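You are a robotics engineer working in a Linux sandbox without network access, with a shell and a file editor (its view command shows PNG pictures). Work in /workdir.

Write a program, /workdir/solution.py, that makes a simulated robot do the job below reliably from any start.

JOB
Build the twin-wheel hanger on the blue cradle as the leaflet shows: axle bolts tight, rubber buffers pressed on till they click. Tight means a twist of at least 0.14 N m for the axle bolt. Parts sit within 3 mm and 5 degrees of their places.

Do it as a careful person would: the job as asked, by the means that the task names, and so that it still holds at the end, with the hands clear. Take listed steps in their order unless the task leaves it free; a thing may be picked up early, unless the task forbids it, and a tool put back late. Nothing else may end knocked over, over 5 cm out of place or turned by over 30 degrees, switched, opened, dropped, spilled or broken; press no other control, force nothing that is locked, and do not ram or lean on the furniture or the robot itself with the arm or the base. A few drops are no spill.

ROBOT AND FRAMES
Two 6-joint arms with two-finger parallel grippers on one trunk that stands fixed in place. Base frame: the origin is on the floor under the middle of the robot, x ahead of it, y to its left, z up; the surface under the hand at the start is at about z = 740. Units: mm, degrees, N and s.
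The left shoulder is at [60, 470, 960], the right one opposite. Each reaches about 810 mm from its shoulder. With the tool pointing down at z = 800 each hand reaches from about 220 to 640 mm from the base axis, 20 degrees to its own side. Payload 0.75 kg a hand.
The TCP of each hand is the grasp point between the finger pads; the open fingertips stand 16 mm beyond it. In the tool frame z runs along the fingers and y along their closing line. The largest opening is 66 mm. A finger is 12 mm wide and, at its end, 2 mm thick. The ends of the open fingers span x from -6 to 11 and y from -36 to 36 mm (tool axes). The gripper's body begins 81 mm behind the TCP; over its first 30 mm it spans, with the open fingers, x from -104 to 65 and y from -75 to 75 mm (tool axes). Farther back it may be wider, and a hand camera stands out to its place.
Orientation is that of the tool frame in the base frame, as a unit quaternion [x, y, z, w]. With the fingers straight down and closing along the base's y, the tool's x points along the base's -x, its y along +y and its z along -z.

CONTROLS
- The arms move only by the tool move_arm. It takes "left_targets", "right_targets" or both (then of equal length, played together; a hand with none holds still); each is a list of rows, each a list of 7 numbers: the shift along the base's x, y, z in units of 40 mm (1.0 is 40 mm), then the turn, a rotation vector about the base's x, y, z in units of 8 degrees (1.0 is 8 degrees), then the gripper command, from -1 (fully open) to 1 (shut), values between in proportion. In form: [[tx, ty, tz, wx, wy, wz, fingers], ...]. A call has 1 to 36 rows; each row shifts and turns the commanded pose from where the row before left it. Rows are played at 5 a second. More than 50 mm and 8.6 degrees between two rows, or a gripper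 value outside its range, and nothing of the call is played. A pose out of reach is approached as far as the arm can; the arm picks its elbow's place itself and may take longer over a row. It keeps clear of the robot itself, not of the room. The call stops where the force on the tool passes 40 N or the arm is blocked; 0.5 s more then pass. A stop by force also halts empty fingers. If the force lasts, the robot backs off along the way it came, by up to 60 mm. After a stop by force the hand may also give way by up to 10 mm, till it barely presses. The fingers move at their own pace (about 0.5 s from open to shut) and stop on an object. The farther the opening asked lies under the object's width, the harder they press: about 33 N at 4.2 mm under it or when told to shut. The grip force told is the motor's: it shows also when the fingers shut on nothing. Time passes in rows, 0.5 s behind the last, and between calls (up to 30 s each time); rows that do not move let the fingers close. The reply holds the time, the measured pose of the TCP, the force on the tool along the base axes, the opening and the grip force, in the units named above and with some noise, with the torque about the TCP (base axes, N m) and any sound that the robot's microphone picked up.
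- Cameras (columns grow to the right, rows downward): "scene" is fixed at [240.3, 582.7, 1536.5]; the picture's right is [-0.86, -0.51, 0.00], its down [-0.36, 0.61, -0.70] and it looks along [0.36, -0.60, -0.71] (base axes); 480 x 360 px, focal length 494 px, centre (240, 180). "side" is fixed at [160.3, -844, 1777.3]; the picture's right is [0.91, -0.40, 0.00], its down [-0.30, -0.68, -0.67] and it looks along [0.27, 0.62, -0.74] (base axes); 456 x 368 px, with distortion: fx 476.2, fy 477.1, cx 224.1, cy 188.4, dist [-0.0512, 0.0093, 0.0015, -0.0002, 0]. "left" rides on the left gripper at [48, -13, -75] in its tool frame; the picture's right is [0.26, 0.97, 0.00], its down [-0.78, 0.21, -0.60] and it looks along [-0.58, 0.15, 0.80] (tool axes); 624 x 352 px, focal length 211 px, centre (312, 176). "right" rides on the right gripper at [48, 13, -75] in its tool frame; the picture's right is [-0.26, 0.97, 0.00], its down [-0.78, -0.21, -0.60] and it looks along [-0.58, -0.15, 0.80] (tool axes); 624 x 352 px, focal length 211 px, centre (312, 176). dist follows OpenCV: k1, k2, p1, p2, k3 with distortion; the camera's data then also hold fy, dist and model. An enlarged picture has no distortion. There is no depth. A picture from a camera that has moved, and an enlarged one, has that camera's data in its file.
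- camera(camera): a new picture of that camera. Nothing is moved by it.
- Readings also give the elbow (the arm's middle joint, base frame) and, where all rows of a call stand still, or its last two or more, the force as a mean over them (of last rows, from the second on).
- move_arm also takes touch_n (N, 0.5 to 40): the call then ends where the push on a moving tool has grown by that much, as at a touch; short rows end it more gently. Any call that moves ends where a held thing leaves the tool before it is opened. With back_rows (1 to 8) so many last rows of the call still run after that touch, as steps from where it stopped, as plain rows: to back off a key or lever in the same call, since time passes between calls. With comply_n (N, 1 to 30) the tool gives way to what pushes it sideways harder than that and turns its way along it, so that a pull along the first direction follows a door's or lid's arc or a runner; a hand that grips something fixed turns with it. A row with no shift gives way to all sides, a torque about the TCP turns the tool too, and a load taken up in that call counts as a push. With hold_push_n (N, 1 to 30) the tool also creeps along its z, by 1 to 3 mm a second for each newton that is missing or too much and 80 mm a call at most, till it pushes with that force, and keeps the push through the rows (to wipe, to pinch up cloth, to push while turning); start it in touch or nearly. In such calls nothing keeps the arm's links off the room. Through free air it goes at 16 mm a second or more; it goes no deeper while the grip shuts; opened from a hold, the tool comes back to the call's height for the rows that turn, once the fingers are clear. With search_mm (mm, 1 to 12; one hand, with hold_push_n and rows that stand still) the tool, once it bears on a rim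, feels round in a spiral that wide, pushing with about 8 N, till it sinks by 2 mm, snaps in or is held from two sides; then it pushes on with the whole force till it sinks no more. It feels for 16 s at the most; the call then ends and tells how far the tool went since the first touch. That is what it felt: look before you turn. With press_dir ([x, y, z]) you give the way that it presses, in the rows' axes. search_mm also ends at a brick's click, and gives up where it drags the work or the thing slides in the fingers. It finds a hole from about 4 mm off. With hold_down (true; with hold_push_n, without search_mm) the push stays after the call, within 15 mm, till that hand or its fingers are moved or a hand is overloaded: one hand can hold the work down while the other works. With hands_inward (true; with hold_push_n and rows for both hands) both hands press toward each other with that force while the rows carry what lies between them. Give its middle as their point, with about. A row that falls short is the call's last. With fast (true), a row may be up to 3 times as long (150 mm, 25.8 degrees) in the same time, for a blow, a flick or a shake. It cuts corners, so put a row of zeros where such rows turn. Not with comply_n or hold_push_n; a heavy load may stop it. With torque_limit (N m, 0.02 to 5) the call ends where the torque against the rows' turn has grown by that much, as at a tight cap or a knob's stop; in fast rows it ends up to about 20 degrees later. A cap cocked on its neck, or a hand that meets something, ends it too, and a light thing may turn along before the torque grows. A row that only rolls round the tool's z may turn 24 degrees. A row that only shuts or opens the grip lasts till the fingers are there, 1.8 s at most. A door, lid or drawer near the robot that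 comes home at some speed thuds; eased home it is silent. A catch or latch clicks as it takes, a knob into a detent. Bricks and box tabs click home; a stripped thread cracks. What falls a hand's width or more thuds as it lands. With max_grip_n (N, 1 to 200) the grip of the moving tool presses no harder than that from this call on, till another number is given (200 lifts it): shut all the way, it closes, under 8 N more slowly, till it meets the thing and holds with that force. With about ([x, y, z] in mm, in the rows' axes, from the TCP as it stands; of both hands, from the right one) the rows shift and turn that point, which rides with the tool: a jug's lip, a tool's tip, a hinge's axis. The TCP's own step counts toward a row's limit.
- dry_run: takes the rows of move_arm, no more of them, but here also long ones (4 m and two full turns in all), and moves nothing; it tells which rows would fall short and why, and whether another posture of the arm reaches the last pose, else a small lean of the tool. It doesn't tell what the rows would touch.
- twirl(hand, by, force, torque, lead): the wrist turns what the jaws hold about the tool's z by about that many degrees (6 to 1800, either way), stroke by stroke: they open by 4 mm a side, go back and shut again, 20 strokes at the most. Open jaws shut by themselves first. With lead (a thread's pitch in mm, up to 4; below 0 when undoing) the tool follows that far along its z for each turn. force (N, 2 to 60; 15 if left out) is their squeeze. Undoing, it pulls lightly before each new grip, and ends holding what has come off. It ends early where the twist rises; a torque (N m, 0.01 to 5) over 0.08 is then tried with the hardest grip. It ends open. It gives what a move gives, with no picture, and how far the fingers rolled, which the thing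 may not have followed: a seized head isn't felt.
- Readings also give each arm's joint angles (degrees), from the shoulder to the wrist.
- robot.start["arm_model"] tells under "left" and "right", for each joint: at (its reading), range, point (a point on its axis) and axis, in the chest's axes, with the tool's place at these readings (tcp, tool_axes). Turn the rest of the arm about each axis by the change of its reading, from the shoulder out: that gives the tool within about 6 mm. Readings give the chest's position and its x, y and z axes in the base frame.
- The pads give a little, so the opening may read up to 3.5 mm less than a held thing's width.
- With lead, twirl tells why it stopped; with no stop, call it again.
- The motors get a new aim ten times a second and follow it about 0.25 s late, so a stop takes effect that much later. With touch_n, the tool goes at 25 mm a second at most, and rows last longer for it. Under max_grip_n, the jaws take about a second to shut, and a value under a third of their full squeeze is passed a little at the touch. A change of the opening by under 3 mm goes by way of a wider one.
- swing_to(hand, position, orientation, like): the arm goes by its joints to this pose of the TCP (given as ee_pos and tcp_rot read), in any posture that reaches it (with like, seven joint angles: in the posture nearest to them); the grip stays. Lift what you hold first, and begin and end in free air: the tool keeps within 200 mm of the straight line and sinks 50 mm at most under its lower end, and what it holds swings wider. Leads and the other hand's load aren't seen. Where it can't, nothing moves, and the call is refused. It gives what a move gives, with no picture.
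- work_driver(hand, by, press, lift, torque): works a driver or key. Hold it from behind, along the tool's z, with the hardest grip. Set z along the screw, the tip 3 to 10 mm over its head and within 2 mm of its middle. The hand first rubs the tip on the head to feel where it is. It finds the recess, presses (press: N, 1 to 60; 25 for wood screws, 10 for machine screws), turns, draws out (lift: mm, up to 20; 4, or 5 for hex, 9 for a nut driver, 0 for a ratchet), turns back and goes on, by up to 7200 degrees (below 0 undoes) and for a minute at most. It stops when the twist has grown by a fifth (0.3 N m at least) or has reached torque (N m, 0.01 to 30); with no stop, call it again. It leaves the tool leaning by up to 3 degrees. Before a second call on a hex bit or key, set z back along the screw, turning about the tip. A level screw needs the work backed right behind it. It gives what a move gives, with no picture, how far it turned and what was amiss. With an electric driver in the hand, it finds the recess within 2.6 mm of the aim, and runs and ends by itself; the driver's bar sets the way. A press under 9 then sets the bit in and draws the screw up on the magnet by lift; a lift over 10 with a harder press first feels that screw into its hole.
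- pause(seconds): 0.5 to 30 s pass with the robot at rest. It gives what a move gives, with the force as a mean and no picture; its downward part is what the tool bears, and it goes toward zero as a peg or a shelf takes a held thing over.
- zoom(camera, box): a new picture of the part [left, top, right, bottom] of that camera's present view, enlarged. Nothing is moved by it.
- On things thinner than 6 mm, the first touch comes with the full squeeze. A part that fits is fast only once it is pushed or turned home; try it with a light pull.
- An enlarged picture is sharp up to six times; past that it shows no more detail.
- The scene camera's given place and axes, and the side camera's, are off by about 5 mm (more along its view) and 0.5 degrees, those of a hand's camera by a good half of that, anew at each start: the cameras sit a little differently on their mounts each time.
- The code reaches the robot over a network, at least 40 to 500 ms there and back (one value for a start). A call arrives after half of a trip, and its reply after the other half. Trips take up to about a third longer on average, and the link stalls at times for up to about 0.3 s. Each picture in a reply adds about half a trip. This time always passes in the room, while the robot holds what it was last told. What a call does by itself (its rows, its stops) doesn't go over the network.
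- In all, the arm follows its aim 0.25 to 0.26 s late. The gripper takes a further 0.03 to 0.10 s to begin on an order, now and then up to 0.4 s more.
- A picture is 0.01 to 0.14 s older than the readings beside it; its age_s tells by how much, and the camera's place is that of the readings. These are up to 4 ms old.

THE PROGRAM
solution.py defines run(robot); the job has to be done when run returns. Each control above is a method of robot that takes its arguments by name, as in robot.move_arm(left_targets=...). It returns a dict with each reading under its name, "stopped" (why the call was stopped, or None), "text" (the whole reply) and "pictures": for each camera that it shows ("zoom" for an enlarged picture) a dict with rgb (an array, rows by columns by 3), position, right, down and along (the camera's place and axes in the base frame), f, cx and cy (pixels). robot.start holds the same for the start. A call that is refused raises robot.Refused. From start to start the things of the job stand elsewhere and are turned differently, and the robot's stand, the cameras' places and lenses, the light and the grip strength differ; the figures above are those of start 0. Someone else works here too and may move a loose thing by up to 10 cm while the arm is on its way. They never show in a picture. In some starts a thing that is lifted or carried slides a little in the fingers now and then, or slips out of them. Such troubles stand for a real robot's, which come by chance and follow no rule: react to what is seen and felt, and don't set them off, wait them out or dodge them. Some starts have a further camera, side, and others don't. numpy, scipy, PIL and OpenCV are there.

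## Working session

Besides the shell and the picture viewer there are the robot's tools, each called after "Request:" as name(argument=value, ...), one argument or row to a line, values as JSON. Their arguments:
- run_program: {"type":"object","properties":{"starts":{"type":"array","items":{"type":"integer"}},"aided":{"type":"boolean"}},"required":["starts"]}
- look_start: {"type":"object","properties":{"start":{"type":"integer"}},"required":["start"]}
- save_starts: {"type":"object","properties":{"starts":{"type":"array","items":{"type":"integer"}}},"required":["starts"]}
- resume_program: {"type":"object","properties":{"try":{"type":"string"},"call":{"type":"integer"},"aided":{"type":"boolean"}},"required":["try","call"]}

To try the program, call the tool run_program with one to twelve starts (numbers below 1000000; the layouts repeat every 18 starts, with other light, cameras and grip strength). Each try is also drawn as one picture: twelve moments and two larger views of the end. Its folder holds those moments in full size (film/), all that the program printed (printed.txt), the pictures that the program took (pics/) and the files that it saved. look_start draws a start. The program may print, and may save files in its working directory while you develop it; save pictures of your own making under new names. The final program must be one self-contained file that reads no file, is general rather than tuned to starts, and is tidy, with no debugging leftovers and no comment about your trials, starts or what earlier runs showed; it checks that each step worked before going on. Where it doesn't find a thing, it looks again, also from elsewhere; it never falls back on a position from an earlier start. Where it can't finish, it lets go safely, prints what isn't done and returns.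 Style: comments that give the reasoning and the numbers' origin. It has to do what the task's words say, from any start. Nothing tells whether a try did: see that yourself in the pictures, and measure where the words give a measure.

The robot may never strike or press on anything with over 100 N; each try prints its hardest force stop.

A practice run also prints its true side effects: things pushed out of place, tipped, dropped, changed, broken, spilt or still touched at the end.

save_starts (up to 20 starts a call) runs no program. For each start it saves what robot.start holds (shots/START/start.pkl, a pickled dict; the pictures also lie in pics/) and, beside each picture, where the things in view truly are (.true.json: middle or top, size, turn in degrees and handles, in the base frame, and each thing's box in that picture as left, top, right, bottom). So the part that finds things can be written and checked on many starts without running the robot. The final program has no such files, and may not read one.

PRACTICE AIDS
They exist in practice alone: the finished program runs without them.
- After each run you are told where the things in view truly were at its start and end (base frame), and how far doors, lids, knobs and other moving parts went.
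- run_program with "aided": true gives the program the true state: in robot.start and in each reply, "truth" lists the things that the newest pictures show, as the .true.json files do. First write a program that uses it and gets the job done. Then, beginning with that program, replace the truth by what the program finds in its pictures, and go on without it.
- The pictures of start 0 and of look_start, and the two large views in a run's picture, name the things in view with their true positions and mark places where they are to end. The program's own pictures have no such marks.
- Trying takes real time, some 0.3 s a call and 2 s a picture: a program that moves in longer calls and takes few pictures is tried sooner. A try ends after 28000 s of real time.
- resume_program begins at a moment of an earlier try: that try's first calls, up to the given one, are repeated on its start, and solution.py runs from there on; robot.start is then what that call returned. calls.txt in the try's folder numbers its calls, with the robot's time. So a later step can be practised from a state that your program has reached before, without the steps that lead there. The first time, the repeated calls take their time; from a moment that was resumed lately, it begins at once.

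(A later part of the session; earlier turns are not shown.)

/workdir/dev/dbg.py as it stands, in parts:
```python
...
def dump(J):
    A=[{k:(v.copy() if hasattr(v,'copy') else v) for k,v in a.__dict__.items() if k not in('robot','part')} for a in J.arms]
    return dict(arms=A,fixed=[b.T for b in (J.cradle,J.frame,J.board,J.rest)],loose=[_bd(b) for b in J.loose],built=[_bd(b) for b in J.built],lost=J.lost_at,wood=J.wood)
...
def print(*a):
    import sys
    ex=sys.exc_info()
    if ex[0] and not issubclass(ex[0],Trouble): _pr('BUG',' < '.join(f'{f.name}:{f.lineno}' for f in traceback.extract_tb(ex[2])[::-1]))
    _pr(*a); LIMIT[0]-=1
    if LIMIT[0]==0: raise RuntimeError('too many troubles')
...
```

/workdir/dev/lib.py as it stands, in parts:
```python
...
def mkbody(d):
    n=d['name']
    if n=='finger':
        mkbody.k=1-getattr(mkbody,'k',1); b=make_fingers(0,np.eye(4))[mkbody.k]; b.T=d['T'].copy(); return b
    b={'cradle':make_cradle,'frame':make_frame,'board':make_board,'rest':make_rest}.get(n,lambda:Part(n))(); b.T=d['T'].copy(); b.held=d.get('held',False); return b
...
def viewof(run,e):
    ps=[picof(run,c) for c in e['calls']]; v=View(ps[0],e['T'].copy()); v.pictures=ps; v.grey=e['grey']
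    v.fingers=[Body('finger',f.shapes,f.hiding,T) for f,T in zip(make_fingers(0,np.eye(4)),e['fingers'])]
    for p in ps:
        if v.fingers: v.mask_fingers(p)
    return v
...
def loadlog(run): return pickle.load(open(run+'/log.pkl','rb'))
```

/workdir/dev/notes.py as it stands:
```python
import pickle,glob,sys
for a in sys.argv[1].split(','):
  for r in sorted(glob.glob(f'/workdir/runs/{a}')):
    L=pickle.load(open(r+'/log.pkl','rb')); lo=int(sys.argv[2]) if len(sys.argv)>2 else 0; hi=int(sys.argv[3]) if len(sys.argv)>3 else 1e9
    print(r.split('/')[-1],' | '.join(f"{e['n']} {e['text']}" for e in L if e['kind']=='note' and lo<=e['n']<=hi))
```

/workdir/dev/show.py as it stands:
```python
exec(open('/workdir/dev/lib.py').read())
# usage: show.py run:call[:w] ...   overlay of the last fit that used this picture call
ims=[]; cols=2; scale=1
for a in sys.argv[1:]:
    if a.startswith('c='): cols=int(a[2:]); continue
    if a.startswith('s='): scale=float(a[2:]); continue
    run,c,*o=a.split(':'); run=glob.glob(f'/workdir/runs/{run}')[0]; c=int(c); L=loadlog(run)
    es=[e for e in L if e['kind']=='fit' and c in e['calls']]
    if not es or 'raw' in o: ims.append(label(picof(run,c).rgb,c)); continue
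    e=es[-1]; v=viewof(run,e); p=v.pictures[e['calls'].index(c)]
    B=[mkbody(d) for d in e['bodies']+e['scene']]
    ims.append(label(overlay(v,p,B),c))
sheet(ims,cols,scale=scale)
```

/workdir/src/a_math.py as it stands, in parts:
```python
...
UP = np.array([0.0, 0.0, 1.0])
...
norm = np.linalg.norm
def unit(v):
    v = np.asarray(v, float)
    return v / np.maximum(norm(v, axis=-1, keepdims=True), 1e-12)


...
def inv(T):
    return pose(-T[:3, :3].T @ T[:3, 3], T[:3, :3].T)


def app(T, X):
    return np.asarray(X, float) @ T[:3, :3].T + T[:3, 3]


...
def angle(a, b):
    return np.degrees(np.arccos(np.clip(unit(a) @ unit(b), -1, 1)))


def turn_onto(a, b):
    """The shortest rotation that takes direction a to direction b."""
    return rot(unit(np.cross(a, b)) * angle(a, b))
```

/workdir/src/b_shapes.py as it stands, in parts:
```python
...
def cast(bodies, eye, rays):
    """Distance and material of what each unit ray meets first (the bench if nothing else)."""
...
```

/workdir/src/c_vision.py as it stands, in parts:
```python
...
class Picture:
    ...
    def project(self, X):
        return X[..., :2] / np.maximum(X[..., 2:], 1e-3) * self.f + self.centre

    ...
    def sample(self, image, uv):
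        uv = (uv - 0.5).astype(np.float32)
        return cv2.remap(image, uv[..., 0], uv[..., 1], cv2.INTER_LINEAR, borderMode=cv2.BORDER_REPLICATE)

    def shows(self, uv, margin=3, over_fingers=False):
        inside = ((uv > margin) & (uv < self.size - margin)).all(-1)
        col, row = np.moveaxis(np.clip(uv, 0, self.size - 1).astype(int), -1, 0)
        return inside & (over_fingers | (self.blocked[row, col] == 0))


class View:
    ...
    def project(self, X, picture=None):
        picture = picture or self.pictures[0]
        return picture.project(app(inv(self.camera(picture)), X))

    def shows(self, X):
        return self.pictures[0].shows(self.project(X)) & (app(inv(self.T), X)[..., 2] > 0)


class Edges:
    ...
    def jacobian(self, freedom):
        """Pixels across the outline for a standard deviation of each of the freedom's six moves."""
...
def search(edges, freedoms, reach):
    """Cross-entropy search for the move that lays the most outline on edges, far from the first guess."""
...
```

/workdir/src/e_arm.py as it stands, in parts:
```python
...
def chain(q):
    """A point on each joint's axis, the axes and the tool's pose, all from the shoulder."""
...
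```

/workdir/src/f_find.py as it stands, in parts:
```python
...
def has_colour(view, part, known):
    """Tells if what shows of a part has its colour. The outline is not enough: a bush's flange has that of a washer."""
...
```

```bash
cd /workdir && cat dev/lib.py; cat dev/off.py; cat dev/dbg.py
```

```text
import glob as _g
for _f in sorted(_g.glob('/workdir/src/[a-y]_*.py')): exec(compile(open(_f).read(),_f,'exec'))
import json,pickle,glob,sys,time
np.set_printoptions(precision=2,suppress=True,linewidth=200)
def loadpic(png):
    d=json.load(open(png[:-4]+'.json')); d['rgb']=cv2.imread(png)[:,:,::-1].copy(); return d
def overlay(view,pic,bodies,scene=(),s=1):
    im=cv2.resize(pic.rgb,None,fx=s,fy=s,interpolation=cv2.INTER_CUBIC).copy()
    for b in bodies:
        e=Edges(view,pic,b,list(bodies)+list(scene))
        if not len(e): continue
        pl,cl=e.peaks(3); ok=((abs(pl)<1.3)&(cl>.25)).any(1)
        for (u,v),k in zip(e.uv*s,ok): cv2.circle(im,(int(u),int(v)),0 if s==1 else 1,(0,255,0) if k else (255,0,255),-1)
    return im
def sheet(ims,cols,out='/workdir/dev/m.png',scale=1):
    w=max(i.shape[1] for i in ims);h=max(i.shape[0] for i in ims)
    M=np.zeros(((len(ims)+cols-1)//cols*h,w*cols,3),np.uint8)
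    for k,i in enumerate(ims): M[k//cols*h:k//cols*h+i.shape[0],k%cols*w:k%cols*w+i.shape[1]]=i
    if scale!=1: M=cv2.resize(M,None,fx=scale,fy=scale,interpolation=cv2.INTER_AREA)
    cv2.imwrite(out,M[:,:,::-1])
def mkbody(d):
    n=d['name']
    if n=='finger':
        mkbody.k=1-getattr(mkbody,'k',1); b=make_fingers(0,np.eye(4))[mkbody.k]; b.T=d['T'].copy(); return b
    b={'cradle':make_cradle,'frame':make_frame,'board':make_board,'rest':make_rest}.get(n,lambda:Part(n))(); b.T=d['T'].copy(); b.held=d.get('held',False); return b
def picof(run,call):
    return Picture(loadpic(picfile(run,call)))
@lru_cache
def _picmap(run):
    calls=[int(l.split()[0]) for l in open(run+'/calls.txt') if len(l.split())>3 and l.split()[0].isdigit() and l.split()[3] in('camera','zoom')]
    files=sorted((f for f in glob.glob(run+'/pics/*.png') if not f.split('/')[-1].startswith('000')),key=lambda f:int(f.split('/')[-1].split('_')[0]))
    return dict(zip(calls[::-1],files[::-1]))
def picfile(run,call): return _picmap(run)[call]
def viewof(run,e):
    ps=[picof(run,c) for c in e['calls']]; v=View(ps[0],e['T'].copy()); v.pictures=ps; v.grey=e['grey']
    v.fingers=[Body('finger',f.shapes,f.hiding,T) for f,T in zip(make_fingers(0,np.eye(4)),e['fingers'])]
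    for p in ps:
        if v.fingers: v.mask_fingers(p)
    return v
def crop(im,uv,r,size=200):
    u,v=map(int,uv); r=int(r); p=cv2.copyMakeBorder(im,r,r,r,r,cv2.BORDER_CONSTANT); u=min(max(u,0),im.shape[1]); v=min(max(v,0),im.shape[0])
    return cv2.resize(p[v:v+2*r,u:u+2*r],(size,size),interpolation=cv2.INTER_AREA if 2*r>size else cv2.INTER_CUBIC)
def label(im,t): 
    im=im.copy(); cv2.putText(im,str(t),(2,11),0,.4,(255,255,0),1); return im
def loadlog(run): return pickle.load(open(run+'/log.pkl','rb'))
# offline: a Job restored from a mark of a run
exec(open('/workdir/dev/lib.py').read())
note=lambda *a:None; mark=lambda *a:None
def job_at(run,name):
    run=glob.glob(f'/workdir/runs/{run}')[0]; L=loadlog(run)
    m=[e for e in L if e['kind']=='mark' and e['name']==name][-1]; S=m['state']
    init=Arm.__init__; Arm.__init__=lambda s,r,side: s.__dict__.update(robot=r,part=None)
    class R: Refused=KeyError
    J=Job(R); Arm.__init__=init
    for a,d in zip(J.arms,S['arms']): a.__dict__.update(d)
    for b,T in zip((J.cradle,J.frame,J.board,J.rest),S['fixed']): b.T=T
    def mk(d):
        if d['name']=='frame': return J.frame
        p=Part(d['name']); p.T=d['T']; return p
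    J.loose=[mk(d) for d in S['loose']]; J.built=[mk(d) for d in S['built']]
    return J,L,run


# ---- dev only ----
import pickle,time,traceback
LOG=[]; TM={}
Freedom.moved=property(lambda s:s.root@s.steps)
class Spy:
    def __init__(s,r): s.r=r; s.n=0; s.start=r.start; s.Refused=r.Refused; s.truth=None; s.time=0
    def __getattr__(s,name):
        def call(**k):
            s.n+=1; t0=time.time(); o=getattr(s.r,name)(**k); TM[name]=TM.get(name,0)+time.time()-t0; s.time=o.get('time',s.time)
            for p in o.get('pictures',{}).values(): p['call']=s.n
            if o.get('truth'): s.truth=o['truth']; LOG.append(dict(kind='truth',n=s.n,truth=o['truth']))
            if name=='move_arm' or name=='pause':
                t=o['text']; sd='left' if 'left_targets' in k else 'right'
                LOG.append(dict(kind='move',n=s.n,side=sd,text=t,time=o['time'],pos=o[sd+'_ee_pos'],rot=o[sd+'_tcp_rot'],F=o[sd+'_wrist_force'],M=o[sd+'_moment'],w=o[sd+'_gripper_width'],stopped=o['stopped']))
            return o
        return call
_pinit=Picture.__init__
def _p(self,d): _pinit(self,d); self.call=d.get('call')
Picture.__init__=_p
_fit=fit
def _bd(b): return dict(name=b.name,T=b.T.copy(),held=b.held)
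def fit(views,bodies,freedoms,scene=(),coarse=True):
    import sys
    V=views if isinstance(views,list) else [views]; before=[b.T.copy() for b in bodies]; T0=V[-1].T.copy()
    r=_fit(views,bodies,freedoms,scene,coarse)
    for v in V: LOG.append(dict(kind='fit',by=sys._getframe(1).f_code.co_name,n=SPY.n,calls=[p.call for p in v.pictures],T=v.T.copy(),T0=T0,fingers=[f.T.copy() for f in v.fingers],before=before,
        bodies=[_bd(b) for b in bodies],scene=[_bd(b) for b in scene if b not in bodies],res=[r[b] for b in bodies],moved=[f.moved for f in freedoms],sd=[np.sqrt(np.diag(f.doubt)) for f in freedoms],grey=getattr(v,'grey',None)))
    return r
_play=Arm.play
def _pl(self,*a,**k):
    import sys
    try: return _play(self,*a,**k)
    finally: LOG.append(dict(kind='play',by=sys._getframe(1).f_code.co_name+'<'+sys._getframe(2).f_code.co_name,n=SPY.n,side=self.side,T=self.T,q=self.q.copy(),aim=self.aim,way=self.way.copy(),part=None if self.part is None else self.part.T.copy(),w=self.width))
Arm.play=_pl
def dump(J):
    A=[{k:(v.copy() if hasattr(v,'copy') else v) for k,v in a.__dict__.items() if k not in('robot','part')} for a in J.arms]
    return dict(arms=A,fixed=[b.T for b in (J.cradle,J.frame,J.board,J.rest)],loose=[_bd(b) for b in J.loose],built=[_bd(b) for b in J.built],lost=J.lost_at,wood=J.wood)
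def restore(J,S):
    for a,d in zip(J.arms,S['arms']): a.__dict__.update(dict(clicked=False,held_width=0,**{}),**d)
    for b,T in zip((J.cradle,J.frame,J.board,J.rest),S['fixed']): b.T=T
    def mk(d):
        if d['name']=='frame': return J.frame
        p=Part(d['name']); p.T=d['T']; return p
    J.loose=[mk(d) for d in S['loose']]; J.built=[mk(d) for d in S['built']]; J.lost_at=S.get('lost')
def resumed(robot,run,name):
    m=[e for e in pickle.load(open(f'/workdir/runs/{run}/log.pkl','rb')) if e['kind']=='mark' and e['name']==name][-1]
    init=Arm.__init__; Arm.__init__=lambda s,r,side: s.__dict__.update(robot=r,part=None)
    J=Job(robot); Arm.__init__=init; restore(J,m['state']); robot.n=m['n']
    return J
def go_on(robot,run,name,last=None):
    """the real run from a mark on"""
    global Job
    J=resumed(robot,run,name); K=list(J.steps); K=K[K.index(name)+1:K.index(last)+1 if last else None]
    J.steps={k:J.steps[k] for k in K}; Job=lambda r:J; _run(robot)
def mark(J,name): LOG.append(dict(kind='mark',name=name,n=SPY.n,time=SPY.time,state=dump(J)))
def note(*a):
    if a[0]=='left':
        LIMIT.append(0)
        if len(LIMIT)>12: raise RuntimeError('too many barrow moves')
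    t=' '.join(str(x) for x in a).replace('np.float64',''); LOG.append(dict(kind='note',n=SPY.n,text=t))
_run=run; _print=print
LIMIT=[22]
def print(*a):
    import sys
    ex=sys.exc_info()
    if ex[0] and not issubclass(ex[0],Trouble): _pr('BUG',' < '.join(f'{f.name}:{f.lineno}' for f in traceback.extract_tb(ex[2])[::-1]))
    _pr(*a); LIMIT[0]-=1
    if LIMIT[0]==0: raise RuntimeError('too many troubles')
def _pr(*a): _print(SPY.n,*[str(x).replace('; the commanded pose is now the measured one','')[:(50 if str(x).startswith('Not done') else 130)] for x in a]); LOG.append(dict(kind='note',n=SPY.n,text='!! '+' '.join(map(str,a))))
def run(robot):
    global SPY
    SPY=Spy(robot); np.set_printoptions(precision=1,suppress=True,linewidth=200); t=time.time()
    try: dev(SPY)
    except Exception: _pr(' < '.join(f'{f.name}:{f.lineno}' for f in traceback.extract_tb(__import__('sys').exc_info()[2])[::-1]),traceback.format_exc().strip().split('\n')[-1])
    finally:
        pickle.dump(LOG,open('log.pkl','wb')); _pr('calls',SPY.n,'sim',round(SPY.time),'real',round(time.time()-t))
def upto(robot,last):
    global Job
    J=Job(robot); K=list(J.steps); J.steps={k:J.steps[k] for k in K[:K.index(last)+1]}; Job=lambda r:J; _run(robot)
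```

```bash
cd /workdir && cat > dev/t50.py <<'E'
# pecks: lateral wind-up and jumps
exec(open('/workdir/dev/lib.py').read())
rows=[]
for run in sorted(sum([glob.glob(f'/workdir/runs/{p}') for p in sys.argv[1:]],[])):
    try: L=loadlog(run)
    except Exception: continue
    seq=[]
    for e in L:
        if e['kind']=='play':
            if e['by']=='nudge<lower' and e['part'] is not None: seq.append(e)
            else: seq=[e]
        elif e['kind']=='note' and e['text'].startswith('peck') and len(seq)>1 and seq[0]['part'] is not None:
            P=np.array([s['part'][:3,3] for s in seq]); pt=app(inv(seq[0]['T']),P[0])
            C=np.array([app(chain(s['aim'])[2],pt) for s in seq]); Q=np.array([app(chain(s['q'])[2],pt) for s in seq])
            W=np.array([(s['aim']-s['q'])[0] for s in seq])
            jump=norm(np.diff(P[:,:2],axis=0),axis=1)
            t=e['text'].split(); 
            rows.append((run.split('/')[-1],e['n'],t[1],float(t[2]),jump.max(),abs(W).max(),norm(P[:,:2]-P[0,:2],axis=1).max(),len(seq)))
print(len(rows))
for nm in('bush','bolt'):
    R=[r for r in rows if r[2]==nm]; a=np.array([r[3:] for r in R])
    print(nm,len(R),'ok',(a[:,0]<1.5).mean())
    for lo,hi in((0,.4),(.4,.6),(.6,.8),(.8,1),(1,2)):
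        m=(a[:,2]>=lo)&(a[:,2]<hi); print(' waist lead',lo,hi,m.sum(),'ok',(a[m,0]<1.5).sum(),'maxjump',np.sort(a[m,1])[-5:])
    for r in R:
        if r[4]>5 or r[6]>7: print('  ',r[:3],np.round(r[3:],1))
E
python3 dev/t50.py '03[4-8]*'
```

```text
247
bush 129 ok 0.8682170542635659
 waist lead 0 0.4 106 ok 92 maxjump [4.04 4.13 4.47 4.57 4.75]
 waist lead 0.4 0.6 18 ok 18 maxjump [3.19 3.2  3.3  3.36 4.33]
 waist lead 0.6 0.8 2 ok 1 maxjump [2.16 2.43]
 waist lead 0.8 1 1 ok 1 maxjump [2.05]
 waist lead 1 2 2 ok 0 maxjump [1.98 2.41]
bolt 118 ok 0.8050847457627118
 waist lead 0 0.4 62 ok 58 maxjump [3.62 3.63 3.64 3.68 3.98]
 waist lead 0.4 0.6 26 ok 24 maxjump [3.08 3.14 3.86 3.94 4.67]
 waist lead 0.6 0.8 11 ok 9 maxjump [2.59 2.64 2.74 2.79 2.8 ]
 waist lead 0.8 1 3 ok 1 maxjump [1.  1.8 2.5]
 waist lead 1 2 13 ok 3 maxjump [ 4.07  4.28  4.35  4.44 16.32]
   ('036_start266', 868, 'bolt') [ 6.2  2.8  1.4  7.4 31. ]
   ('038_start302', 731, 'bolt') [ 4.2 16.3  1.4 13.5 26. ]
```

```bash
cd /workdir && cat > dev/t51.py <<'E'
# the washer check in bring, and after the bolt stands
exec(open('/workdir/dev/lib.py').read())
def tones(view,part,known):
    picture, steps = view.pictures[-1], np.linspace(-part.radius, part.radius, 21)
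    X = part.middle + np.array(list(product(steps, steps, [0]))) @ turn_onto(UP, view.p - part.middle).T
    rays, uv = unit(X - view.p), view.project(X, picture)
    depth, material = cast([part], view.p, rays)
    seen = picture.shows(uv) & (material == part.shapes[0].material) & (depth < cast([b for b in known if b is not part], view.p, rays)[0] + 2)
    if seen.sum()<3: return 0,np.zeros(3),0
    t=picture.sample(picture.tones, view.project(X[seen], picture)[None])[0] - view.grey
    return seen.sum(),np.median(t,axis=0),(t[:,2]<-0.25).mean()
out=[]
for run in sorted(sum([glob.glob(f'/workdir/runs/{p}') for p in sys.argv[1:]],[])):
    try: L=loadlog(run)
    except Exception: continue
    for e in L:
        if e['kind']=='fit' and e['by']=='bring':
            v=viewof(run,e); w=mkbody(e['bodies'][0]); sc=[mkbody(d) for d in e['scene']]
            if e['res'][0][0]<0.45: w.T=e['before'][0]
            n,t,b=tones(v,w,sc)
            out.append((run.split('/')[-1],e['calls'],e['res'][0][0],n,t,b,has_colour(v,w,sc),angle(v.p-w.p,UP)))
pickle.dump(out,open('/workdir/dev/t51.pkl','wb'))
print(len(out))
sh=np.array([o[2] for o in out]); print('share',np.sort(sh)[:20])
for o in out:
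    if o[2]<.5 or not o[6] or o[5]>.3: print(o[0],o[1],round(o[2],2),o[3],o[4],round(o[5],2),o[6],round(o[7]))
E
time python3 dev/t51.py '03[5-8]*'
```

```text
Traceback (most recent call last):
  File "/workdir/dev/t51.py", line 18, in <module>
    v=viewof(run,e); w=mkbody(e['bodies'][0]); sc=[mkbody(d) for d in e['scene']]
  File "<string>", line 35, in viewof
  File "<string>", line 27, in picof
  File "/workdir/src/c_vision.py", line 37, in __init__
    self.tones = tones(cv2.GaussianBlur(self.rgb.astype(np.float32), (0, 0), 0.7))
                 ~~~~~^^^^^^^^^^^^^^^^^^^^^^^^^^^^^^^^^^^^^^^^^^^^^^^^^^^^^^^^^^^^
TypeError: tones() missing 2 required positional arguments: 'part' and 'known'

real	0m0.507s
user	0m0.666s
sys	0m0.024s
```

```bash
cd /workdir && sed -i 's/def tones(view/def tns(view/; s/n,t,b=tones(/n,t,b=tns(/' dev/t51.py && time python3 dev/t51.py '03[5-8]*'
```

```text
180
share [0.21 0.21 0.22 0.22 0.35 0.35 0.47 0.47 0.57 0.57 0.58 0.58 0.59 0.59 0.59 0.59 0.59 0.59 0.59 0.59]
036_start255 [417, 418] 0.47 152 [-0.22  0.04  0.02] 0.0 True 68
036_start255 [419, 420] 0.47 190 [ 0.14 -0.01  0.04] 0.0 True 17
036_start258 [594, 595] 0.21 136 [-0.3   0.05 -0.01] 0.02 True 68
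036_start258 [596, 597] 0.21 138 [ 0.17  0.18 -0.02] 0.39 True 14
036_start266 [908, 909] 0.35 138 [-1.61  0.03  0.03] 0.0 True 67
036_start266 [910, 911] 0.35 209 [-0.03  0.01  0.01] 0.34 True 18
038_start302 [798, 799] 0.22 140 [-0.7   0.03 -0.  ] 0.33 True 67
038_start302 [800, 801] 0.22 150 [-0.32  1.44 -0.78] 0.81 False 14
real	0m13.884s
user	0m13.423s
sys	0m0.365s
```

```bash
cd /workdir && cat > dev/t52.py <<'E'
# pecks: lateral wind-up relative to the start
exec(open('/workdir/dev/lib.py').read())
rows=[]; band=np.array([0.22, 0.85, 0.36, 0.12, 0.05, 0.3])
for run in sorted(sum([glob.glob(f'/workdir/runs/{p}') for p in sys.argv[1:]],[])):
    try: L=loadlog(run)
    except Exception: continue
    seq=[]
    for e in L:
        if e['kind']=='play':
            if e['by']=='nudge<lower' and e['part'] is not None: seq.append(e)
            else: seq=[e]
        elif e['kind']=='note' and e['text'].startswith('peck') and len(seq)>1 and seq[0]['part'] is not None:
            P=np.array([s['part'][:3,3] for s in seq]); pt=app(inv(seq[0]['T']),P[0])
            lead=np.array([s['aim']-s['q']-s['way']*band for s in seq]); lead-=lead[0]
            W=np.array([norm(jacobian(s['q'],pt)[:2]@l) for s,l in zip(seq,lead)])
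            jump=norm(np.diff(P[:,:2],axis=0),axis=1)
            t=e['text'].split(); 
            rows.append((run.split('/')[-1],e['n'],t[1],float(t[2]),jump.max(),W.max(),len(seq)))
            if jump.max()>10: print(W.round(1))
print(len(rows))
for nm in('bush','bolt'):
    R=[r for r in rows if r[2]==nm]; a=np.array([r[3:] for r in R])
    print(nm,len(R),'ok',(a[:,0]<1.5).mean())
    for lo,hi in((0,3),(3,4),(4,5),(5,6),(6,7),(7,8),(8,10),(10,30)):
        m=(a[:,2]>=lo)&(a[:,2]<hi); print(' lead',lo,hi,m.sum(),'ok',(a[m,0]<1.5).sum(),'maxjump',np.sort(a[m,1])[-5:])
E
python3 dev/t52.py '03[1-8]*'
```

```text
[ 0.   1.8  2.9  2.3  3.5  6.1  8.1 10.  11.1 12.2 13.  14.3  4.9 12.6 12.8 15.8 15.5 15.  15.8 17.6 17.7 17.7 17.7 17.7 17.8 19.4]
289
bush 159 ok 0.8553459119496856
 lead 0 3 74 ok 72 maxjump [3.62 3.8  4.06 4.13 4.47]
 lead 3 4 37 ok 36 maxjump [3.35 3.39 3.42 3.68 3.82]
 lead 4 5 21 ok 16 maxjump [3.18 3.42 3.54 4.33 4.75]
 lead 5 6 7 ok 4 maxjump [2.48 2.73 2.82 2.86 3.33]
 lead 6 7 9 ok 5 maxjump [2.84 3.44 3.99 4.57 4.82]
 lead 7 8 6 ok 2 maxjump [2.16 2.43 2.46 3.27 4.04]
 lead 8 10 0 ok 0 maxjump []
 lead 10 30 5 ok 1 maxjump [1.98 2.05 2.27 2.41 2.65]
bolt 130 ok 0.823076923076923
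 lead 0 3 53 ok 52 maxjump [3.14 3.14 3.32 3.63 3.64]
 lead 3 4 28 ok 28 maxjump [3.83 3.86 3.94 3.98 4.67]
 lead 4 5 10 ok 10 maxjump [2.38 2.79 3.06 3.08 3.3 ]
 lead 5 6 7 ok 4 maxjump [1.86 2.06 2.48 4.28 4.44]
 lead 6 7 6 ok 4 maxjump [1.58 1.65 2.28 2.45 2.46]
 lead 7 8 7 ok 5 maxjump [2.05 2.79 2.8  3.14 3.68]
 lead 8 10 7 ok 1 maxjump [2.15 2.5  2.64 3.31 4.27]
 lead 10 30 12 ok 3 maxjump [ 3.55  4.07  4.28  4.35 16.32]
```

```bash
cd /workdir && python3 dev/notes.py '036*258' 470 800 | tr '|' '\n' | head -40; python3 dev/notes.py '036*266' 760 1100 | tr '|' '\n' | head -40;  python3 dev/show.py '036*258:595:raw' '036*258:597:raw' '036*266:909:raw' '036*266:911:raw' '036*255:418:raw' '036*255:420:raw' c=2
```

```text
036_start258 481 washer off [-0.4  0.5  0.2] 
 485 identify bolt [ 392. -432.  748.] 0 
 486 identify bolt [ 737. -135.  748.] 0 
 487 identify bolt [ 479. -402.  748.] 0 
 488 identify bolt [ 470. -462.  748.] 0 
 489 identify bolt [716.  12. 748.] 0.54 [704.1  37.9 749.3] 80 
 490 identify bolt [653. -96. 748.] 0.96 [ 663.6 -101.2  748.7] 80 
 493 identify bolt [ 473. -405.  748.] 0.31 [ 479.3 -413.2  748.3] 80 
 494 identify bolt [ 386. -564.  748.] 0.23 [ 378.  -537.8  746.5] 80 
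 495 identify bolt [ 386. -432.  748.] 0 
 496 identify bolt [650. -96. 748.] 0.92 [ 662.9 -101.   748.9] 80 
 497 identify bolt [ 470. -462.  748.] 0 
 500 identify bolt [ 650. -345.  748.] 0.93 [ 648.7 -349.7  747.5] 80 
 500 bolt r (-45, 'top') 20.6  
 510 short 0.4 
 552 peck bolt 6.9 [0.1 0.2] -0.1 
 581 peck bolt 8.1 [0.2 1.3] -3.7 
 581 !! put in the left bolt: the bolt has moved in the fingers 
 625 peck bolt 10.1 [-0.1 -1.8] 0.0 
 654 peck bolt 10.0 [ 0.1 -0. ] 0.0 
 682 peck bolt 9.8 [ 0.3 -1. ] 0.0 
 682 !! put in the left bolt: the bolt does not go into its hole 
 715 washer off [-1.2  4.9  0.8] 
 715 !! put in the left bolt: the washer is not in line with its bush 
 735 washer off [-3.   0.2  0.7] 
 735 !! put in the left bolt: the washer is not in line with its bush 
 755 washer off [-0.6  0.7  0. ] 
 755 bolt l (-40, 'top') 3.2  
 767 short 0.1 
 797 peck bolt -0.2 [ 1.6 -0.2] 0.0
036_start266 788 washer off [-3.9  1.7  1. ] 
 788 !! put in the left bolt: the washer is not in line with its bush 
 810 washer off [-0.9 -1.1  0.3] 
 810 bolt l (-55, 'top') 5.3  
 821 short 0.0 
 868 peck bolt 6.2 [-0.2  0.4] 0.0 
 896 peck bolt 6.1 [-2.8 -5.3] 0.0 
 897 !! put in the left bolt: the left arm did not get where it was sent 
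 941 peck bolt 7.2 [-0.3  0.2] 0.0 
 973 peck bolt 11.4 [-0.5 -1.9] 0.0 
 974 !! put in the left bolt: the left arm did not get where it was sent 
 1007 washer off [-2.7  2.1  0.9] 
 1007 !! put in the left bolt: the washer is not in line with its bush 
 1024 washer off [-0.4 -0.2 -0.1] 
 1024 bolt l (-55, 'top') 5.3  
 1035 short 0.2 
 1073 peck bolt -0.2 [-3.8 -6.7] 0.0
```

View /workdir/dev/m.png

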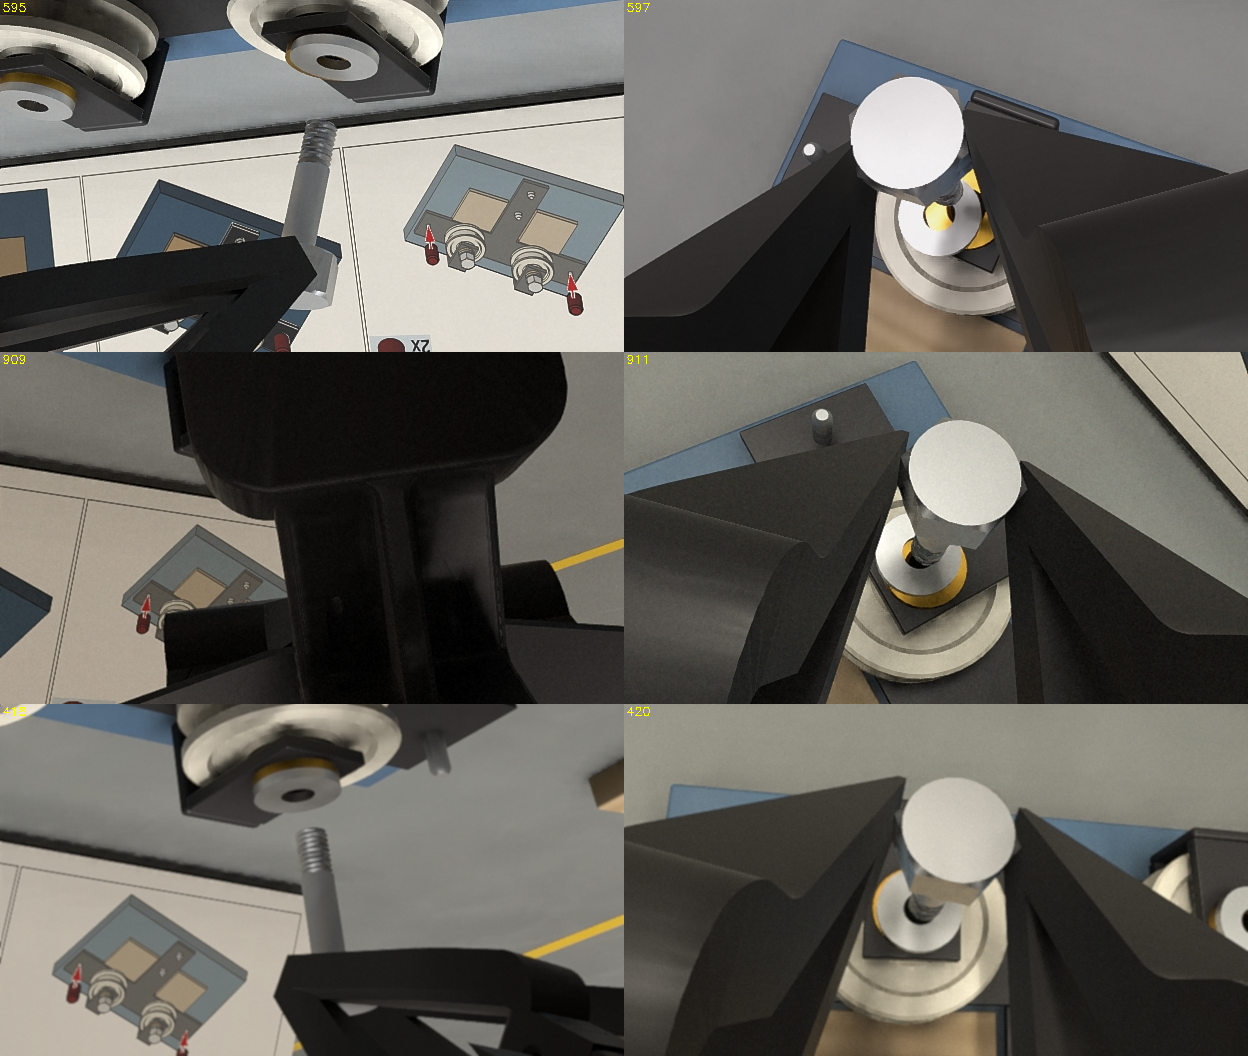

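```bash
cd /workdir && cat > dev/t53.py <<'E'
exec(open('/workdir/dev/t51.py').read().split('out=[]')[0])
out=[]
for run in sorted(sum([glob.glob(f'/workdir/runs/{p}') for p in sys.argv[1:]],[])):
    try: L=loadlog(run)
    except Exception: continue
    best={}
    for e in L:
        if e['kind']=='fit' and e['by']=='find_standing':
            k=tuple(e['calls'])
            if k not in best or e['res'][0][0]>best[k]['res'][0][0]: best[k]=e
    for k,e in best.items():
        v=viewof(run,e); b=mkbody(e['bodies'][0]); sc=[mkbody(d) for d in e['scene']]
        ws=[x for x in sc if x.name=='washer' and norm((x.p-b.p)[:2])<8]
        if not ws: print('no washer',run,k); continue
        n,t,f=tns(v,ws[0],sc+[b])
        out.append((run.split('/')[-1],k,e['res'][0][0],n,t,f,has_colour(v,ws[0],sc+[b]),angle(v.p-b.p,UP)))
print(len(out)); print('n',np.percentile([o[3] for o in out],[0,5,50,95])); print('purple',np.sort([o[4][2] for o in out])[:14])
for o in out:
    if not o[6] or o[5]>.3: print(o[0],o[1],round(o[2],2),o[3],o[4],round(o[5],2),o[6],round(o[7]))
E
time python3 dev/t53.py '03[5-8]*'
```

```text
242
n [12.  27.  55.5 89.9]
purple [-0.79 -0.61 -0.05 -0.04 -0.02 -0.01 -0.01 -0.01 -0.01 -0.   -0.   -0.   -0.   -0.  ]
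038_start302 (829, 830) 0.83 16 [-0.65  1.29 -0.61] 0.62 False 10
038_start302 (834, 835) 0.62 62 [-1.23  1.57 -0.79] 0.82 False 28
real	0m16.886s
user	0m16.132s
sys	0m0.492s
```

```bash
cd /workdir && cat src/h_bench.py
```

```text
# ----------------------------------------------------------------------------------------------
# The bench: what is known to lie where, going about over it, and searching it
# ----------------------------------------------------------------------------------------------

# Poses from which the hands' cameras together show the whole bench: for each arm three rows (y), and in
# each row three places (x, lean). The middle one of the first row shows the cradle.
LOOKOUT_ROWS, LOOKOUT_PLACES = dict(left=(260, 110, 400), right=(-170, -330, -20)), ((420, 5), (330, -5), (500, 15))
CARRY_HEIGHT = BENCH + 72       # clears a bolt that stands in the hanger, the tallest thing at 63 mm
FOUND = 0.6                     # the share of a thing's outline that has to lie on edges


def spread_round(tilt):
    """Yaws that spread axes of this tilt about 30 degrees apart."""
    return np.linspace(0, 360, max(round(12 * np.sin(tilt * RAD) ** 0.7), 1), endpoint=False)


class Bench:
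    def __init__(self, robot):
        self.arms = [Arm(robot, side) for side in SIDES]
        self.cradle, self.frame, self.rest, self.board = make_cradle(), make_frame(), make_rest(), make_board()
        self.loose, self.built = [], []      # the parts that were found, and what is already on the cradle
        self.failed = []                     # the tool poses of grips that went wrong
        self.mistaken = []                   # the places where a closer look did not find what was expected
        self.lost_at, self.wood = None, 0

    @property
    def known(self):
        return [b for b in dict.fromkeys([self.cradle, self.frame, self.rest, self.board, *self.built, *self.loose]) if b.T is not None]

    def seat(self, name, side):
        return self.frame.T @ pose([0, side * (STUD_Y if name == 'buffer' else AXLE_Y), SEATS[name]])

    def seated(self, name, side):
        return next((part for part in self.built if part.name == name and (part.p - self.frame.p)[1] * side > 0), None)

    def room(self, thing=None, at=None):
        """The room for handling a thing. To a pose under a fork, a wheel comes sideways."""
        behind = [app(thing.T, thing.corners)[:, 0].max() + 12] if thing else []
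        room = Room(self.known, max([(self.cradle.p[0] if self.cradle.T is not None else 550) + 95, *behind]), self.failed)
        if at is not None and thing.name == 'wheel' and any(norm((at - self.seat('wheel', side))[:3, 3]) < 5 for side in SIDES.values()):
            room.sweep = np.outer(np.linspace(0, -SLIDE, 7), self.frame.T[:3, 0])
        return room

    # ---- going about ----

    def park_pose(self, arm):
        return pose([320, 470 * SIDES[arm.side], 1000], tool_axes(0, 0))

    def park(self, arm):
        if norm(arm.T[:3, 3] - self.park_pose(arm)[:3, 3]) > 40:
            self.travel(arm, self.park_pose(arm))

    def use(self, arm):
        for other in self.arms:
            if other is not arm:
                self.park(other)

    def travel(self, arm, goal, opening=None):
        """Straight up, across by the joints and straight down. Where the way across would dip, or swing toward
        the leaflet or the robot's trunk, it is taken higher, or nearer to the shoulder or farther from it."""
        points = np.vstack([*hand_points(FULLY_OPEN), *([app(arm.in_hand, arm.part.corners)] if arm.part else [])])
        reach = max(app(T, points)[:, 0].max() - (app(T, points)[:, 2].min() - BENCH) / 2 for T in (arm.T, goal))
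        room, ways = Room([], max(self.room().leaflet, reach)), []
        for higher, nearer in product((0, 40, 90), (0, 25, 50, -20)):
            up, over = (raised(T, max(CARRY_HEIGHT + higher - app(T, points)[:, 2].min(), 0)) for T in (arm.T, goal))
            a, b = (np.clip(arm.joints(T), LOWEST, HIGHEST) for T in (up, over))
            fold = nearer * np.array([0, -0.8, 1, 0, 0, 0])
            across = [a + (b - a) * s + fold * np.sin(np.pi * s) for s in np.linspace(0, 1, 21)]
            X = np.vstack([app(arm.local @ arm.model(q), points) for q in across])
            ways.append((min(X[:, 2].min() - CARRY_HEIGHT + 8, room.gap(X), trunk_gap(arm, X) - 15), up, across, over))
            if ways[-1][0] > 0:
                break
        _, up, across, over = max(ways, key=lambda way: way[0])
        arm.follow(np.clip([*arm.line(up), *across, *arm.line(goal, over)], LOWEST - 3, HIGHEST + 1), 30 if arm.part else 45, opening)

    # ---- looking about ----

    def orient(self, arm, view):
        """Corrects the arm's idea of where it is by the cradle in this view; tells if that could be done."""
        start = view.T = arm.model(view.q) @ arm.mount
        freedom = Freedom(view, arm.camera_doubt(view.q))
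        share, count = fit(view, [self.cradle], [freedom], self.known)[self.cradle]
        if share < FOUND or count < 40:
            view.T, freedom.doubt = start, arm.camera_doubt(view.q)
        arm.believe(view, freedom.doubt)
        return view.T is not start

    def lookouts(self, arms, near=None):
        """Takes the arms to one lookout after another, the nearest to a place first, and gives their views."""
        places = [(arm, x, LOOKOUT_ROWS[arm.side][row], lean) for row in range(3) for arm in arms for x, lean in LOOKOUT_PLACES]
        if near is not None:
            places.sort(key=lambda place: np.hypot(place[1] + 70 + 4 * place[3] - near[0], (place[2] - near[1]) / 2))
        for arm, x, y, lean in places:
            self.use(arm)
            self.travel(arm, pose([x, y, 1000], tool_axes(-15 * SIDES[arm.side], lean)), FULLY_OPEN)
            yield arm, arm.look()

    def begin(self):
        """Parks the arms, and has each find its camera's mount, the bench's grey and the cradle."""
        for arm in self.arms:
            arm.swing(arm.joints(self.park_pose(arm)))
        for arm in self.arms:
            for _, view in self.lookouts([arm]):
                if arm.grey is None:
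                    arm.find_mount(view)
                    t, seen = bench_map(view, BENCH)
                    arm.grey = view.grey = np.median(t[seen], axis=0)
                if self.cradle.T is None:
                    best = matches(view, self.cradle, BENCH + CRADLE_TOP, [0], [])[:1]
                    self.cradle.T = pose([*best[0][1][:2], BENCH]) if best else None
                if self.cradle.T is not None and self.orient(arm, view):
                    self.scan(arm, view)
                    break
                if arm is self.arms[0]:
                    self.cradle.T = None
            else:
                raise Trouble('the cradle is not to be found')

    def missing(self):
        names = [thing.name for thing in (self.frame, self.board) if thing.T is None]
        return names + [name for name in PART_NAMES if sum(part.name == name for part in self.loose + self.built) < 2]

    def search(self, name):
        """Looks round till all things of this name are found, first where the last one was lost."""
        if name in self.missing():
            for arm, view in self.lookouts(self.arms if name == 'frame' else self.arms[::-1], self.lost_at):
                self.orient(arm, view)
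                self.scan(arm, view)
                if name not in self.missing():
                    break
            else:
                self.mistaken = []
                return
        self.lost_at = None

    def forget(self, thing):
        """A thing is gone from its place. If it stood on the board, that may have been moved with all on it."""
        on_board = lambda part: self.board.T is not None and self.board.gap(part.p[None]) < 3
        gone = [thing, self.board, *filter(on_board, self.loose)] if on_board(thing) else [thing]
        self.loose, self.lost_at = [part for part in self.loose if part not in gone], thing.middle
        for other in gone:
            other.T = None

    def guesses(self, arm, view, name):
        """Places in a view where a thing may be, each with a yaw; those near where it was lost come first."""
        if name == 'frame':
            found = matches(view, self.frame, BENCH + 18, range(0, 360, 10), [])[:1]
        elif name == 'board':
            found = matches(view, self.board, BENCH + 20, range(-90, 90, 10), self.known)[:1]
        elif name == 'bolt':
            found = specks(view, self.known)[:8]
        else:
            alike = [part for part in self.built[1:] + self.loose if part.name == name or name in ('wheel', 'washer')]
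            found = matches(view, Part(name), BENCH + 16, [0], alike)[:4]
        colourless = self.lost_at is not None and name in ('washer', 'bolt')
        if self.lost_at is not None:
            found = apart(found + (strays(view, self.known) if colourless else []), 12)
            found = sorted(found, key=lambda guess: norm(guess[1] - self.lost_at))[:8]
        yield from ((place, yaw) for score, place, yaw in found if score > 0.48 or name == 'bolt' or self.lost_at is not None)
        if colourless:      # what leans on the things round about shows by its outline alone
            places = [np.array([*self.lost_at[:2] + shift, BENCH + 16]) for shift in product(range(-120, 121, 60), repeat=2)]
            places = [place for place in places if self.beside_things(place, 40) and view.shows(place) and norm(place - view.p) < 450]
            if places:
                found = match_outline(arm.enlarged(view, np.mean(places, axis=0), 140), Part(name), places, 32, self.known)
                yield from ((place, 0) for _, place in apart([(score, app(T, Part(name).centre)) for score, T in found], 20)[:4])

    def scan(self, arm, view, names=('frame', 'board', *PART_NAMES)):
        """Tries the guesses that a view gives for all that is missing."""
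        for name in names:
            if name not in self.missing() or (name in ON_BOARD and self.board.T is None):
                continue
            for place, yaw in self.guesses(arm, view, name):
                if name == 'frame':
                    self.identify_frame(arm.enlarged(view, place, 125), place, yaw)
                elif name == 'board':
                    self.identify_board(arm.enlarged(view, place, 125), place, yaw)
                else:
                    self.identify_part(arm.enlarged(view, place, 45), place, name)
                if name not in self.missing():
                    break

    def identify_frame(self, view, place, yaw):
        """The frame need not lie level."""
        self.rest.T, guess = None, self.frame_at_rest(pose(place, rz(yaw)))
        self.frame.T = raised(guess, max(BENCH + 9 - guess[2, 3], 0))
        share, count = fit(view, [self.frame], [Freedom(self.frame, [6, 6, 5, 4, 4, 4])], self.known)[self.frame]
        if share < FOUND or count < 200:
            self.frame.T = None
            return
        self.wood = 0
        self.measure_rest(view)

    def measure_rest(self, view):
        """Little of the wooden rest shows, so the views are added up. In doubt it is taken to be under the frame."""
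        z = BENCH + REST_TOP
        under_frame = bench_map(view, z)[1] & ~open_map(view, z, [self.frame])[1]
        self.wood = 0.7 * self.wood + votes(view, self.rest, z, [b for b in self.known if b is not self.rest]) + 0.05 * under_frame
        distance = norm(GRID[..., :2] - self.frame.middle[:2], axis=-1)
        templates = {yaw: np.maximum(footprint(self.rest, yaw), 0) for yaw in range(0, 360, 4)}
        for _, place, yaw in best_places(np.float32(self.wood * ramp(distance, 260, 80)), templates, z, 0.02)[:1]:
            self.rest.T = pose([*place[:2], BENCH], rz(yaw))
            fit(view, [self.rest], [Freedom(self.rest, [3, 3, 0, 0, 0, 2.5])], self.known)

    def identify_board(self, view, place, yaw):
        """The board is the same both ways round; the parts on it tell its ends apart."""
        options = []
        for turn in (yaw, yaw + 180):
            board = make_board()
            board.T, parts = pose([*place[:2], BENCH], rz(turn)), [Part(name) for name in ON_BOARD for _ in BOARD_ROWS]
            for part, y in zip(parts, BOARD_ROWS * 3):
                part.T = board.T @ pose([ON_BOARD[part.name][0], y, ON_BOARD[part.name][1]])
            fit(view, [board, *parts], [Freedom([board, *parts], [5, 5, 1, 0, 0, 4])], self.known)
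            found = fit(view, [board, *parts], [Freedom(part, [1, 1, 0, 0, 0, 0]) for part in parts], self.known, coarse=False)
            if found[board][0] > FOUND and min(count for _, count in found.values()) > 8:
                options.append((sum(share for share, _ in found.values()), board.T, [part for part in parts if found[part][0] > 0.5]))
        if options:
            _, self.board.T, parts = max(options, key=lambda option: option[0])
            self.loose += [part for part in parts if all(norm(part.p - other.p) > 10 for other in self.loose)]

    def floor(self, places, without=None):
        """The height of what lies under each place."""
        X = np.reshape(places, (-1, 3))
        eye = X.mean(0) + 1e5 * UP
        rays = unit(X - eye)
        depth = cast([b for b in self.known if not b.held and b is not without], eye, rays)[0]
        return np.maximum(eye[2] + depth * rays[:, 2], BENCH).reshape(np.shape(places)[:-1])

    def frame_at_rest(self, T):
        """How the frame comes to lie at a place: with its centre of weight as low as what is under it allows."""
        T, points = level(T, BENCH), self.frame.underside
        heights = self.floor(app(T, points), self.frame) - BENCH
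        z, *slope = linprog([1, *FRAME_WEIGHT_AT], -np.c_[np.ones(len(points)), points[:, :2]], -heights, bounds=(None, None)).x
        return raised(T, z) @ pose(R=turn_onto(UP, [-slope[0], -slope[1], 1]))

    def beside_things(self, place, distance):
        return min(thing.gap(np.array([[*place[:2], BENCH + 10]])) for thing in self.known if not isinstance(thing, Part) or thing.name == 'wheel') < distance

    def touching(self, view, part, T):
        """The pose that looks the same from this view, but in which the part has come down on what is under it."""
        sight = app(T, part.centre) - view.p
        shifts = np.outer(BENCH + np.arange(70, 0, -1) - app(T, part.centre)[2], sight / sight[2])
        X = app(T, np.vstack([circle(z * UP, radius, 6)[0] for z, radius in part.rims])) + shifts[:, None]
        under = (X[..., 2] < self.floor(X, part)).mean(1) > 0.06
        return pose(shifts[under.argmax() if under.any() else -1]) @ T

    def likely_poses(self, view, place, part):
        """Poses that put a part where this view shows a place, each with a bonus and how unsure its height and tilt are.

        It may have fallen into its seat. It may rest at one of the first two places on the line of sight that have
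        a floor under them. If it fell from a hand, it may lean any way; but without a colour to tell it from the
        drawings on the leaflet, only where there is something to lean on."""
        def seen_at(floor, T):
            z = floor + app(T, part.centre)[2]
            return pose([*(view.p + (place - view.p) * (z - view.p[2]) / (place[2] - view.p[2]))[:2], floor]) @ T

        if self.built and part.name != 'bolt':
            for seat in (self.seat(part.name, side) for side in SIDES.values() if not self.seated(part.name, side)):
                if norm(seen_at(seat[2, 3], part.resting(0, 0))[:3, 3] - seat[:3, 3]) < 15:
                    yield 0.05, 0.5, seat
        heights, others = BENCH + np.arange(60, -1, -1), [b for b in self.known if b is not part]
        line = np.array([seen_at(z + min(8 - part.height / 2, 0), np.eye(4))[:3, 3] for z in heights])
        floors = heights[np.flatnonzero(np.diff(self.floor(line, part) > heights - 0.5, prepend=False))[:3:2]]
        for floor in floors:
            if part.name != 'bolt':
                yield from ((0, 0.5, seen_at(floor, part.resting(tilt, yaw))) for tilt in part.rests for yaw in spread_round(tilt))
            elif floor == BENCH:      # here it has to match by its shading as well
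                for likeness, T in match_bolt(view, app(seen_at(floor, part.resting(80, 0)), part.centre), others):
                    yield likeness - 0.25, 0, T
        if part.fallen:
            found = match_outline(view, part, [app(seen_at(floors[0], part.resting(45, 0)), part.centre)], 18, others)
            for score, _, T in apart([(score, np.r_[app(T, part.centre), 18 * T[:3, 2]], T) for score, T in found], 8)[:4]:
                T = self.touching(view, part, T)
                if part.name in ('bush', 'buffer') or self.beside_things(app(T, part.centre), part.radius) or part.at_rest(T):
                    yield (score - 0.4 if part.name == 'bolt' else -0.08), 8, T

    def best_pose(self, view, place, part):
        """The likely pose that fits best, with its score. A place where a closer look found nothing counts for less."""
        best = 0, None
        for bonus, unsure, part.T in list(self.likely_poses(view, place, part)):
            if best[0] < 0.93 + bonus:
                aside, spin = (3.5, 12) if unsure else (1.2, 6)
                freedom = Freedom(part, [aside, aside, 1 + unsure / 3, unsure, unsure, spin], pose(part.middle))
                share, count = fit(view, [part], [freedom], self.known)[part]
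                score = share + bonus - 0.1 * sum(norm(part.middle - other) < 12 for other in self.mistaken)
                if not unsure:      # its shading has placed it already, and the outline has to agree
                    score -= 0.02 * max(freedom.steps @ freedom.steps - 3, 0)
                if score > best[0] and count > (60 if part.name == 'bolt' else 30) and has_colour(view, part, self.known):
                    best = score, part.T
        return best

    def identify_part(self, view, place, name):
        part = Part(name)
        part.fallen = self.lost_at is not None
        score, part.T = self.best_pose(view, place, part)
        note('identify', name, place, round(score, 2), *([part.middle, round(angle(part.T[:3, 2], UP))] if score else []))
        others = [other for other in self.loose + self.built[1:] if (other.name == 'wheel') == (name == 'wheel')]
        if score > 0.7 and all(norm(part.middle - other.middle) > 12 for other in others):
            self.loose.append(part)
```

```bash
cd /workdir && cat >> dev/t52.py <<'E'
import re
print()
for i,r in enumerate(rows):
    if r[3]>=1.5 or r[5]>8:
        nx=rows[i+1] if i+1<len(rows) and rows[i+1][0]==r[0] and rows[i+1][2]==r[2] else None
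        print(r[0][:3],r[0][9:],r[1],r[2],'left',r[3],'lead',round(r[5]),'->',nx and (nx[1]-r[1],nx[3]),end=' | ')
E
python3 dev/t52.py '03[1-8]*' | tail -1 | tr '|' '\n' | sort -k8,8n | awk '$8>=6'; for r in runs/03[4-8]*; do python3 dev/notes.py $(basename $r) 2>/dev/null | tr '|' '\n' | grep peck ; done | python3 -c "
import sys,re
n=k=0
for l in sys.stdin:
    m=re.search(r'peck (\w+) (\S+) \[(.*)\]',l); v=[float(x) for x in m[3].split()]; n+=1
    if (v[0]**2+v[1]**2)**.5>=3.5: k+=1; print(l.strip())
print(n,k)"
```

```text
 032 202 528 bush left 13.5 lead 6 -> (81, 0.1) 
 034 222 375 bush left 2.9 lead 6 -> (23, 17.1) 
 035 242 423 bush left 3.2 lead 6 -> (10, -0.9) 
 036 258 552 bolt left 6.9 lead 6 -> (29, 8.1) 
 036 266 669 bolt left 20.1 lead 6 -> (49, 7.0) 
 038 294 361 bush left 4.3 lead 6 -> (19, 3.3) 
032 202 512 bush left 2.3 lead 6 -> (16, 13.5) 
 034 225 328 bush left 2.2 lead 7 -> (30, 15.2) 
 035 242 401 bush left 4.0 lead 7 -> (22, 3.2) 
 036 266 896 bolt left 6.1 lead 7 -> (45, 7.2) 
 037 271 329 bush left 2.7 lead 7 -> (20, 1.8) 
 037 283 317 bush left 1.6 lead 7 -> (21, 1.5) 
 037 283 338 bush left 1.5 lead 7 -> (38, -1.4) 
 038 294 380 bush left 3.3 lead 7 -> (26, 0.3) 
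 034 225 719 bolt left 23.5 lead 8 -> (101, 23.3) 
 034 225 946 bolt left -1.3 lead 8 -> (167, 0.1) 
 036 258 654 bolt left 10.0 lead 8 -> (28, 9.8) 
 038 302 754 bolt left 6.8 lead 8 -> (32, 6.8) 
 036 258 625 bolt left 10.1 lead 9 -> (29, 10.0) 
 036 266 1112 bolt left 8.2 lead 9 -> (59, 8.9) 
 036 266 1214 bolt left 11.6 lead 9 -> (27, 7.7) 
 036 266 941 bolt left 7.2 lead 9 -> (32, 11.4) 
 032 214 458 bush left 2.3 lead 10 -> (17, 16.4) 
 036 253 452 bolt left 10.5 lead 10 -> (22, 0.2) 
 036 258 682 bolt left 9.8 lead 10 -> (115, -0.2) 
 036 266 1171 bolt left 8.9 lead 10 -> (43, 11.6) 
 036 258 581 bolt left 8.1 lead 11 -> (44, 10.1) 
 036 265 411 bush left -0.2 lead 11 -> None 
 037 279 703 bolt left -0.5 lead 11 -> None 
 038 302 786 bolt left 6.8 lead 11 -> (32, 0.3) 
 034 225 820 bolt left 23.3 lead 12 -> (126, -1.3) 
 032 215 441 bush left 2.1 lead 13 -> (56, 17.8) 
 034 230 365 bush left 2.5 lead 13 -> (42, 17.1) 
 036 265 392 bush left 5.3 lead 14 -> (19, -0.2) 
 036 266 1241 bolt left 7.7 lead 14 -> None 
 036 266 868 bolt left 6.2 lead 14 -> (28, 6.1) 
 038 296 523 bolt left -0.1 lead 14 -> (159, -0.7) 
 036 266 718 bolt left 7.0 lead 15 -> (35, 7.6) 
 037 276 622 bolt left -1.2 lead 19 -> (36, -1.2) 
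 038 302 731 bolt left 4.2 lead 19 -> (23, 6.8) 
331 peck bush 0.2 [ 1.2 -3.7] -1.2
628 peck bolt 4.4 [-3.3 -4.5] 0.0
669 peck bolt 20.1 [-10.1 -13.7] 0.0
718 peck bolt 7.0 [-1.8 -5. ] 0.0
753 peck bolt 7.6 [-1.6 -4.9] 0.0
896 peck bolt 6.1 [-2.8 -5.3] 0.0
1073 peck bolt -0.2 [-3.8 -6.7] 0.0
1112 peck bolt 8.2 [ -7.9 -13.4] 0.0
731 peck bolt 4.2 [10.1 -9.6] 0.0
247 9
```

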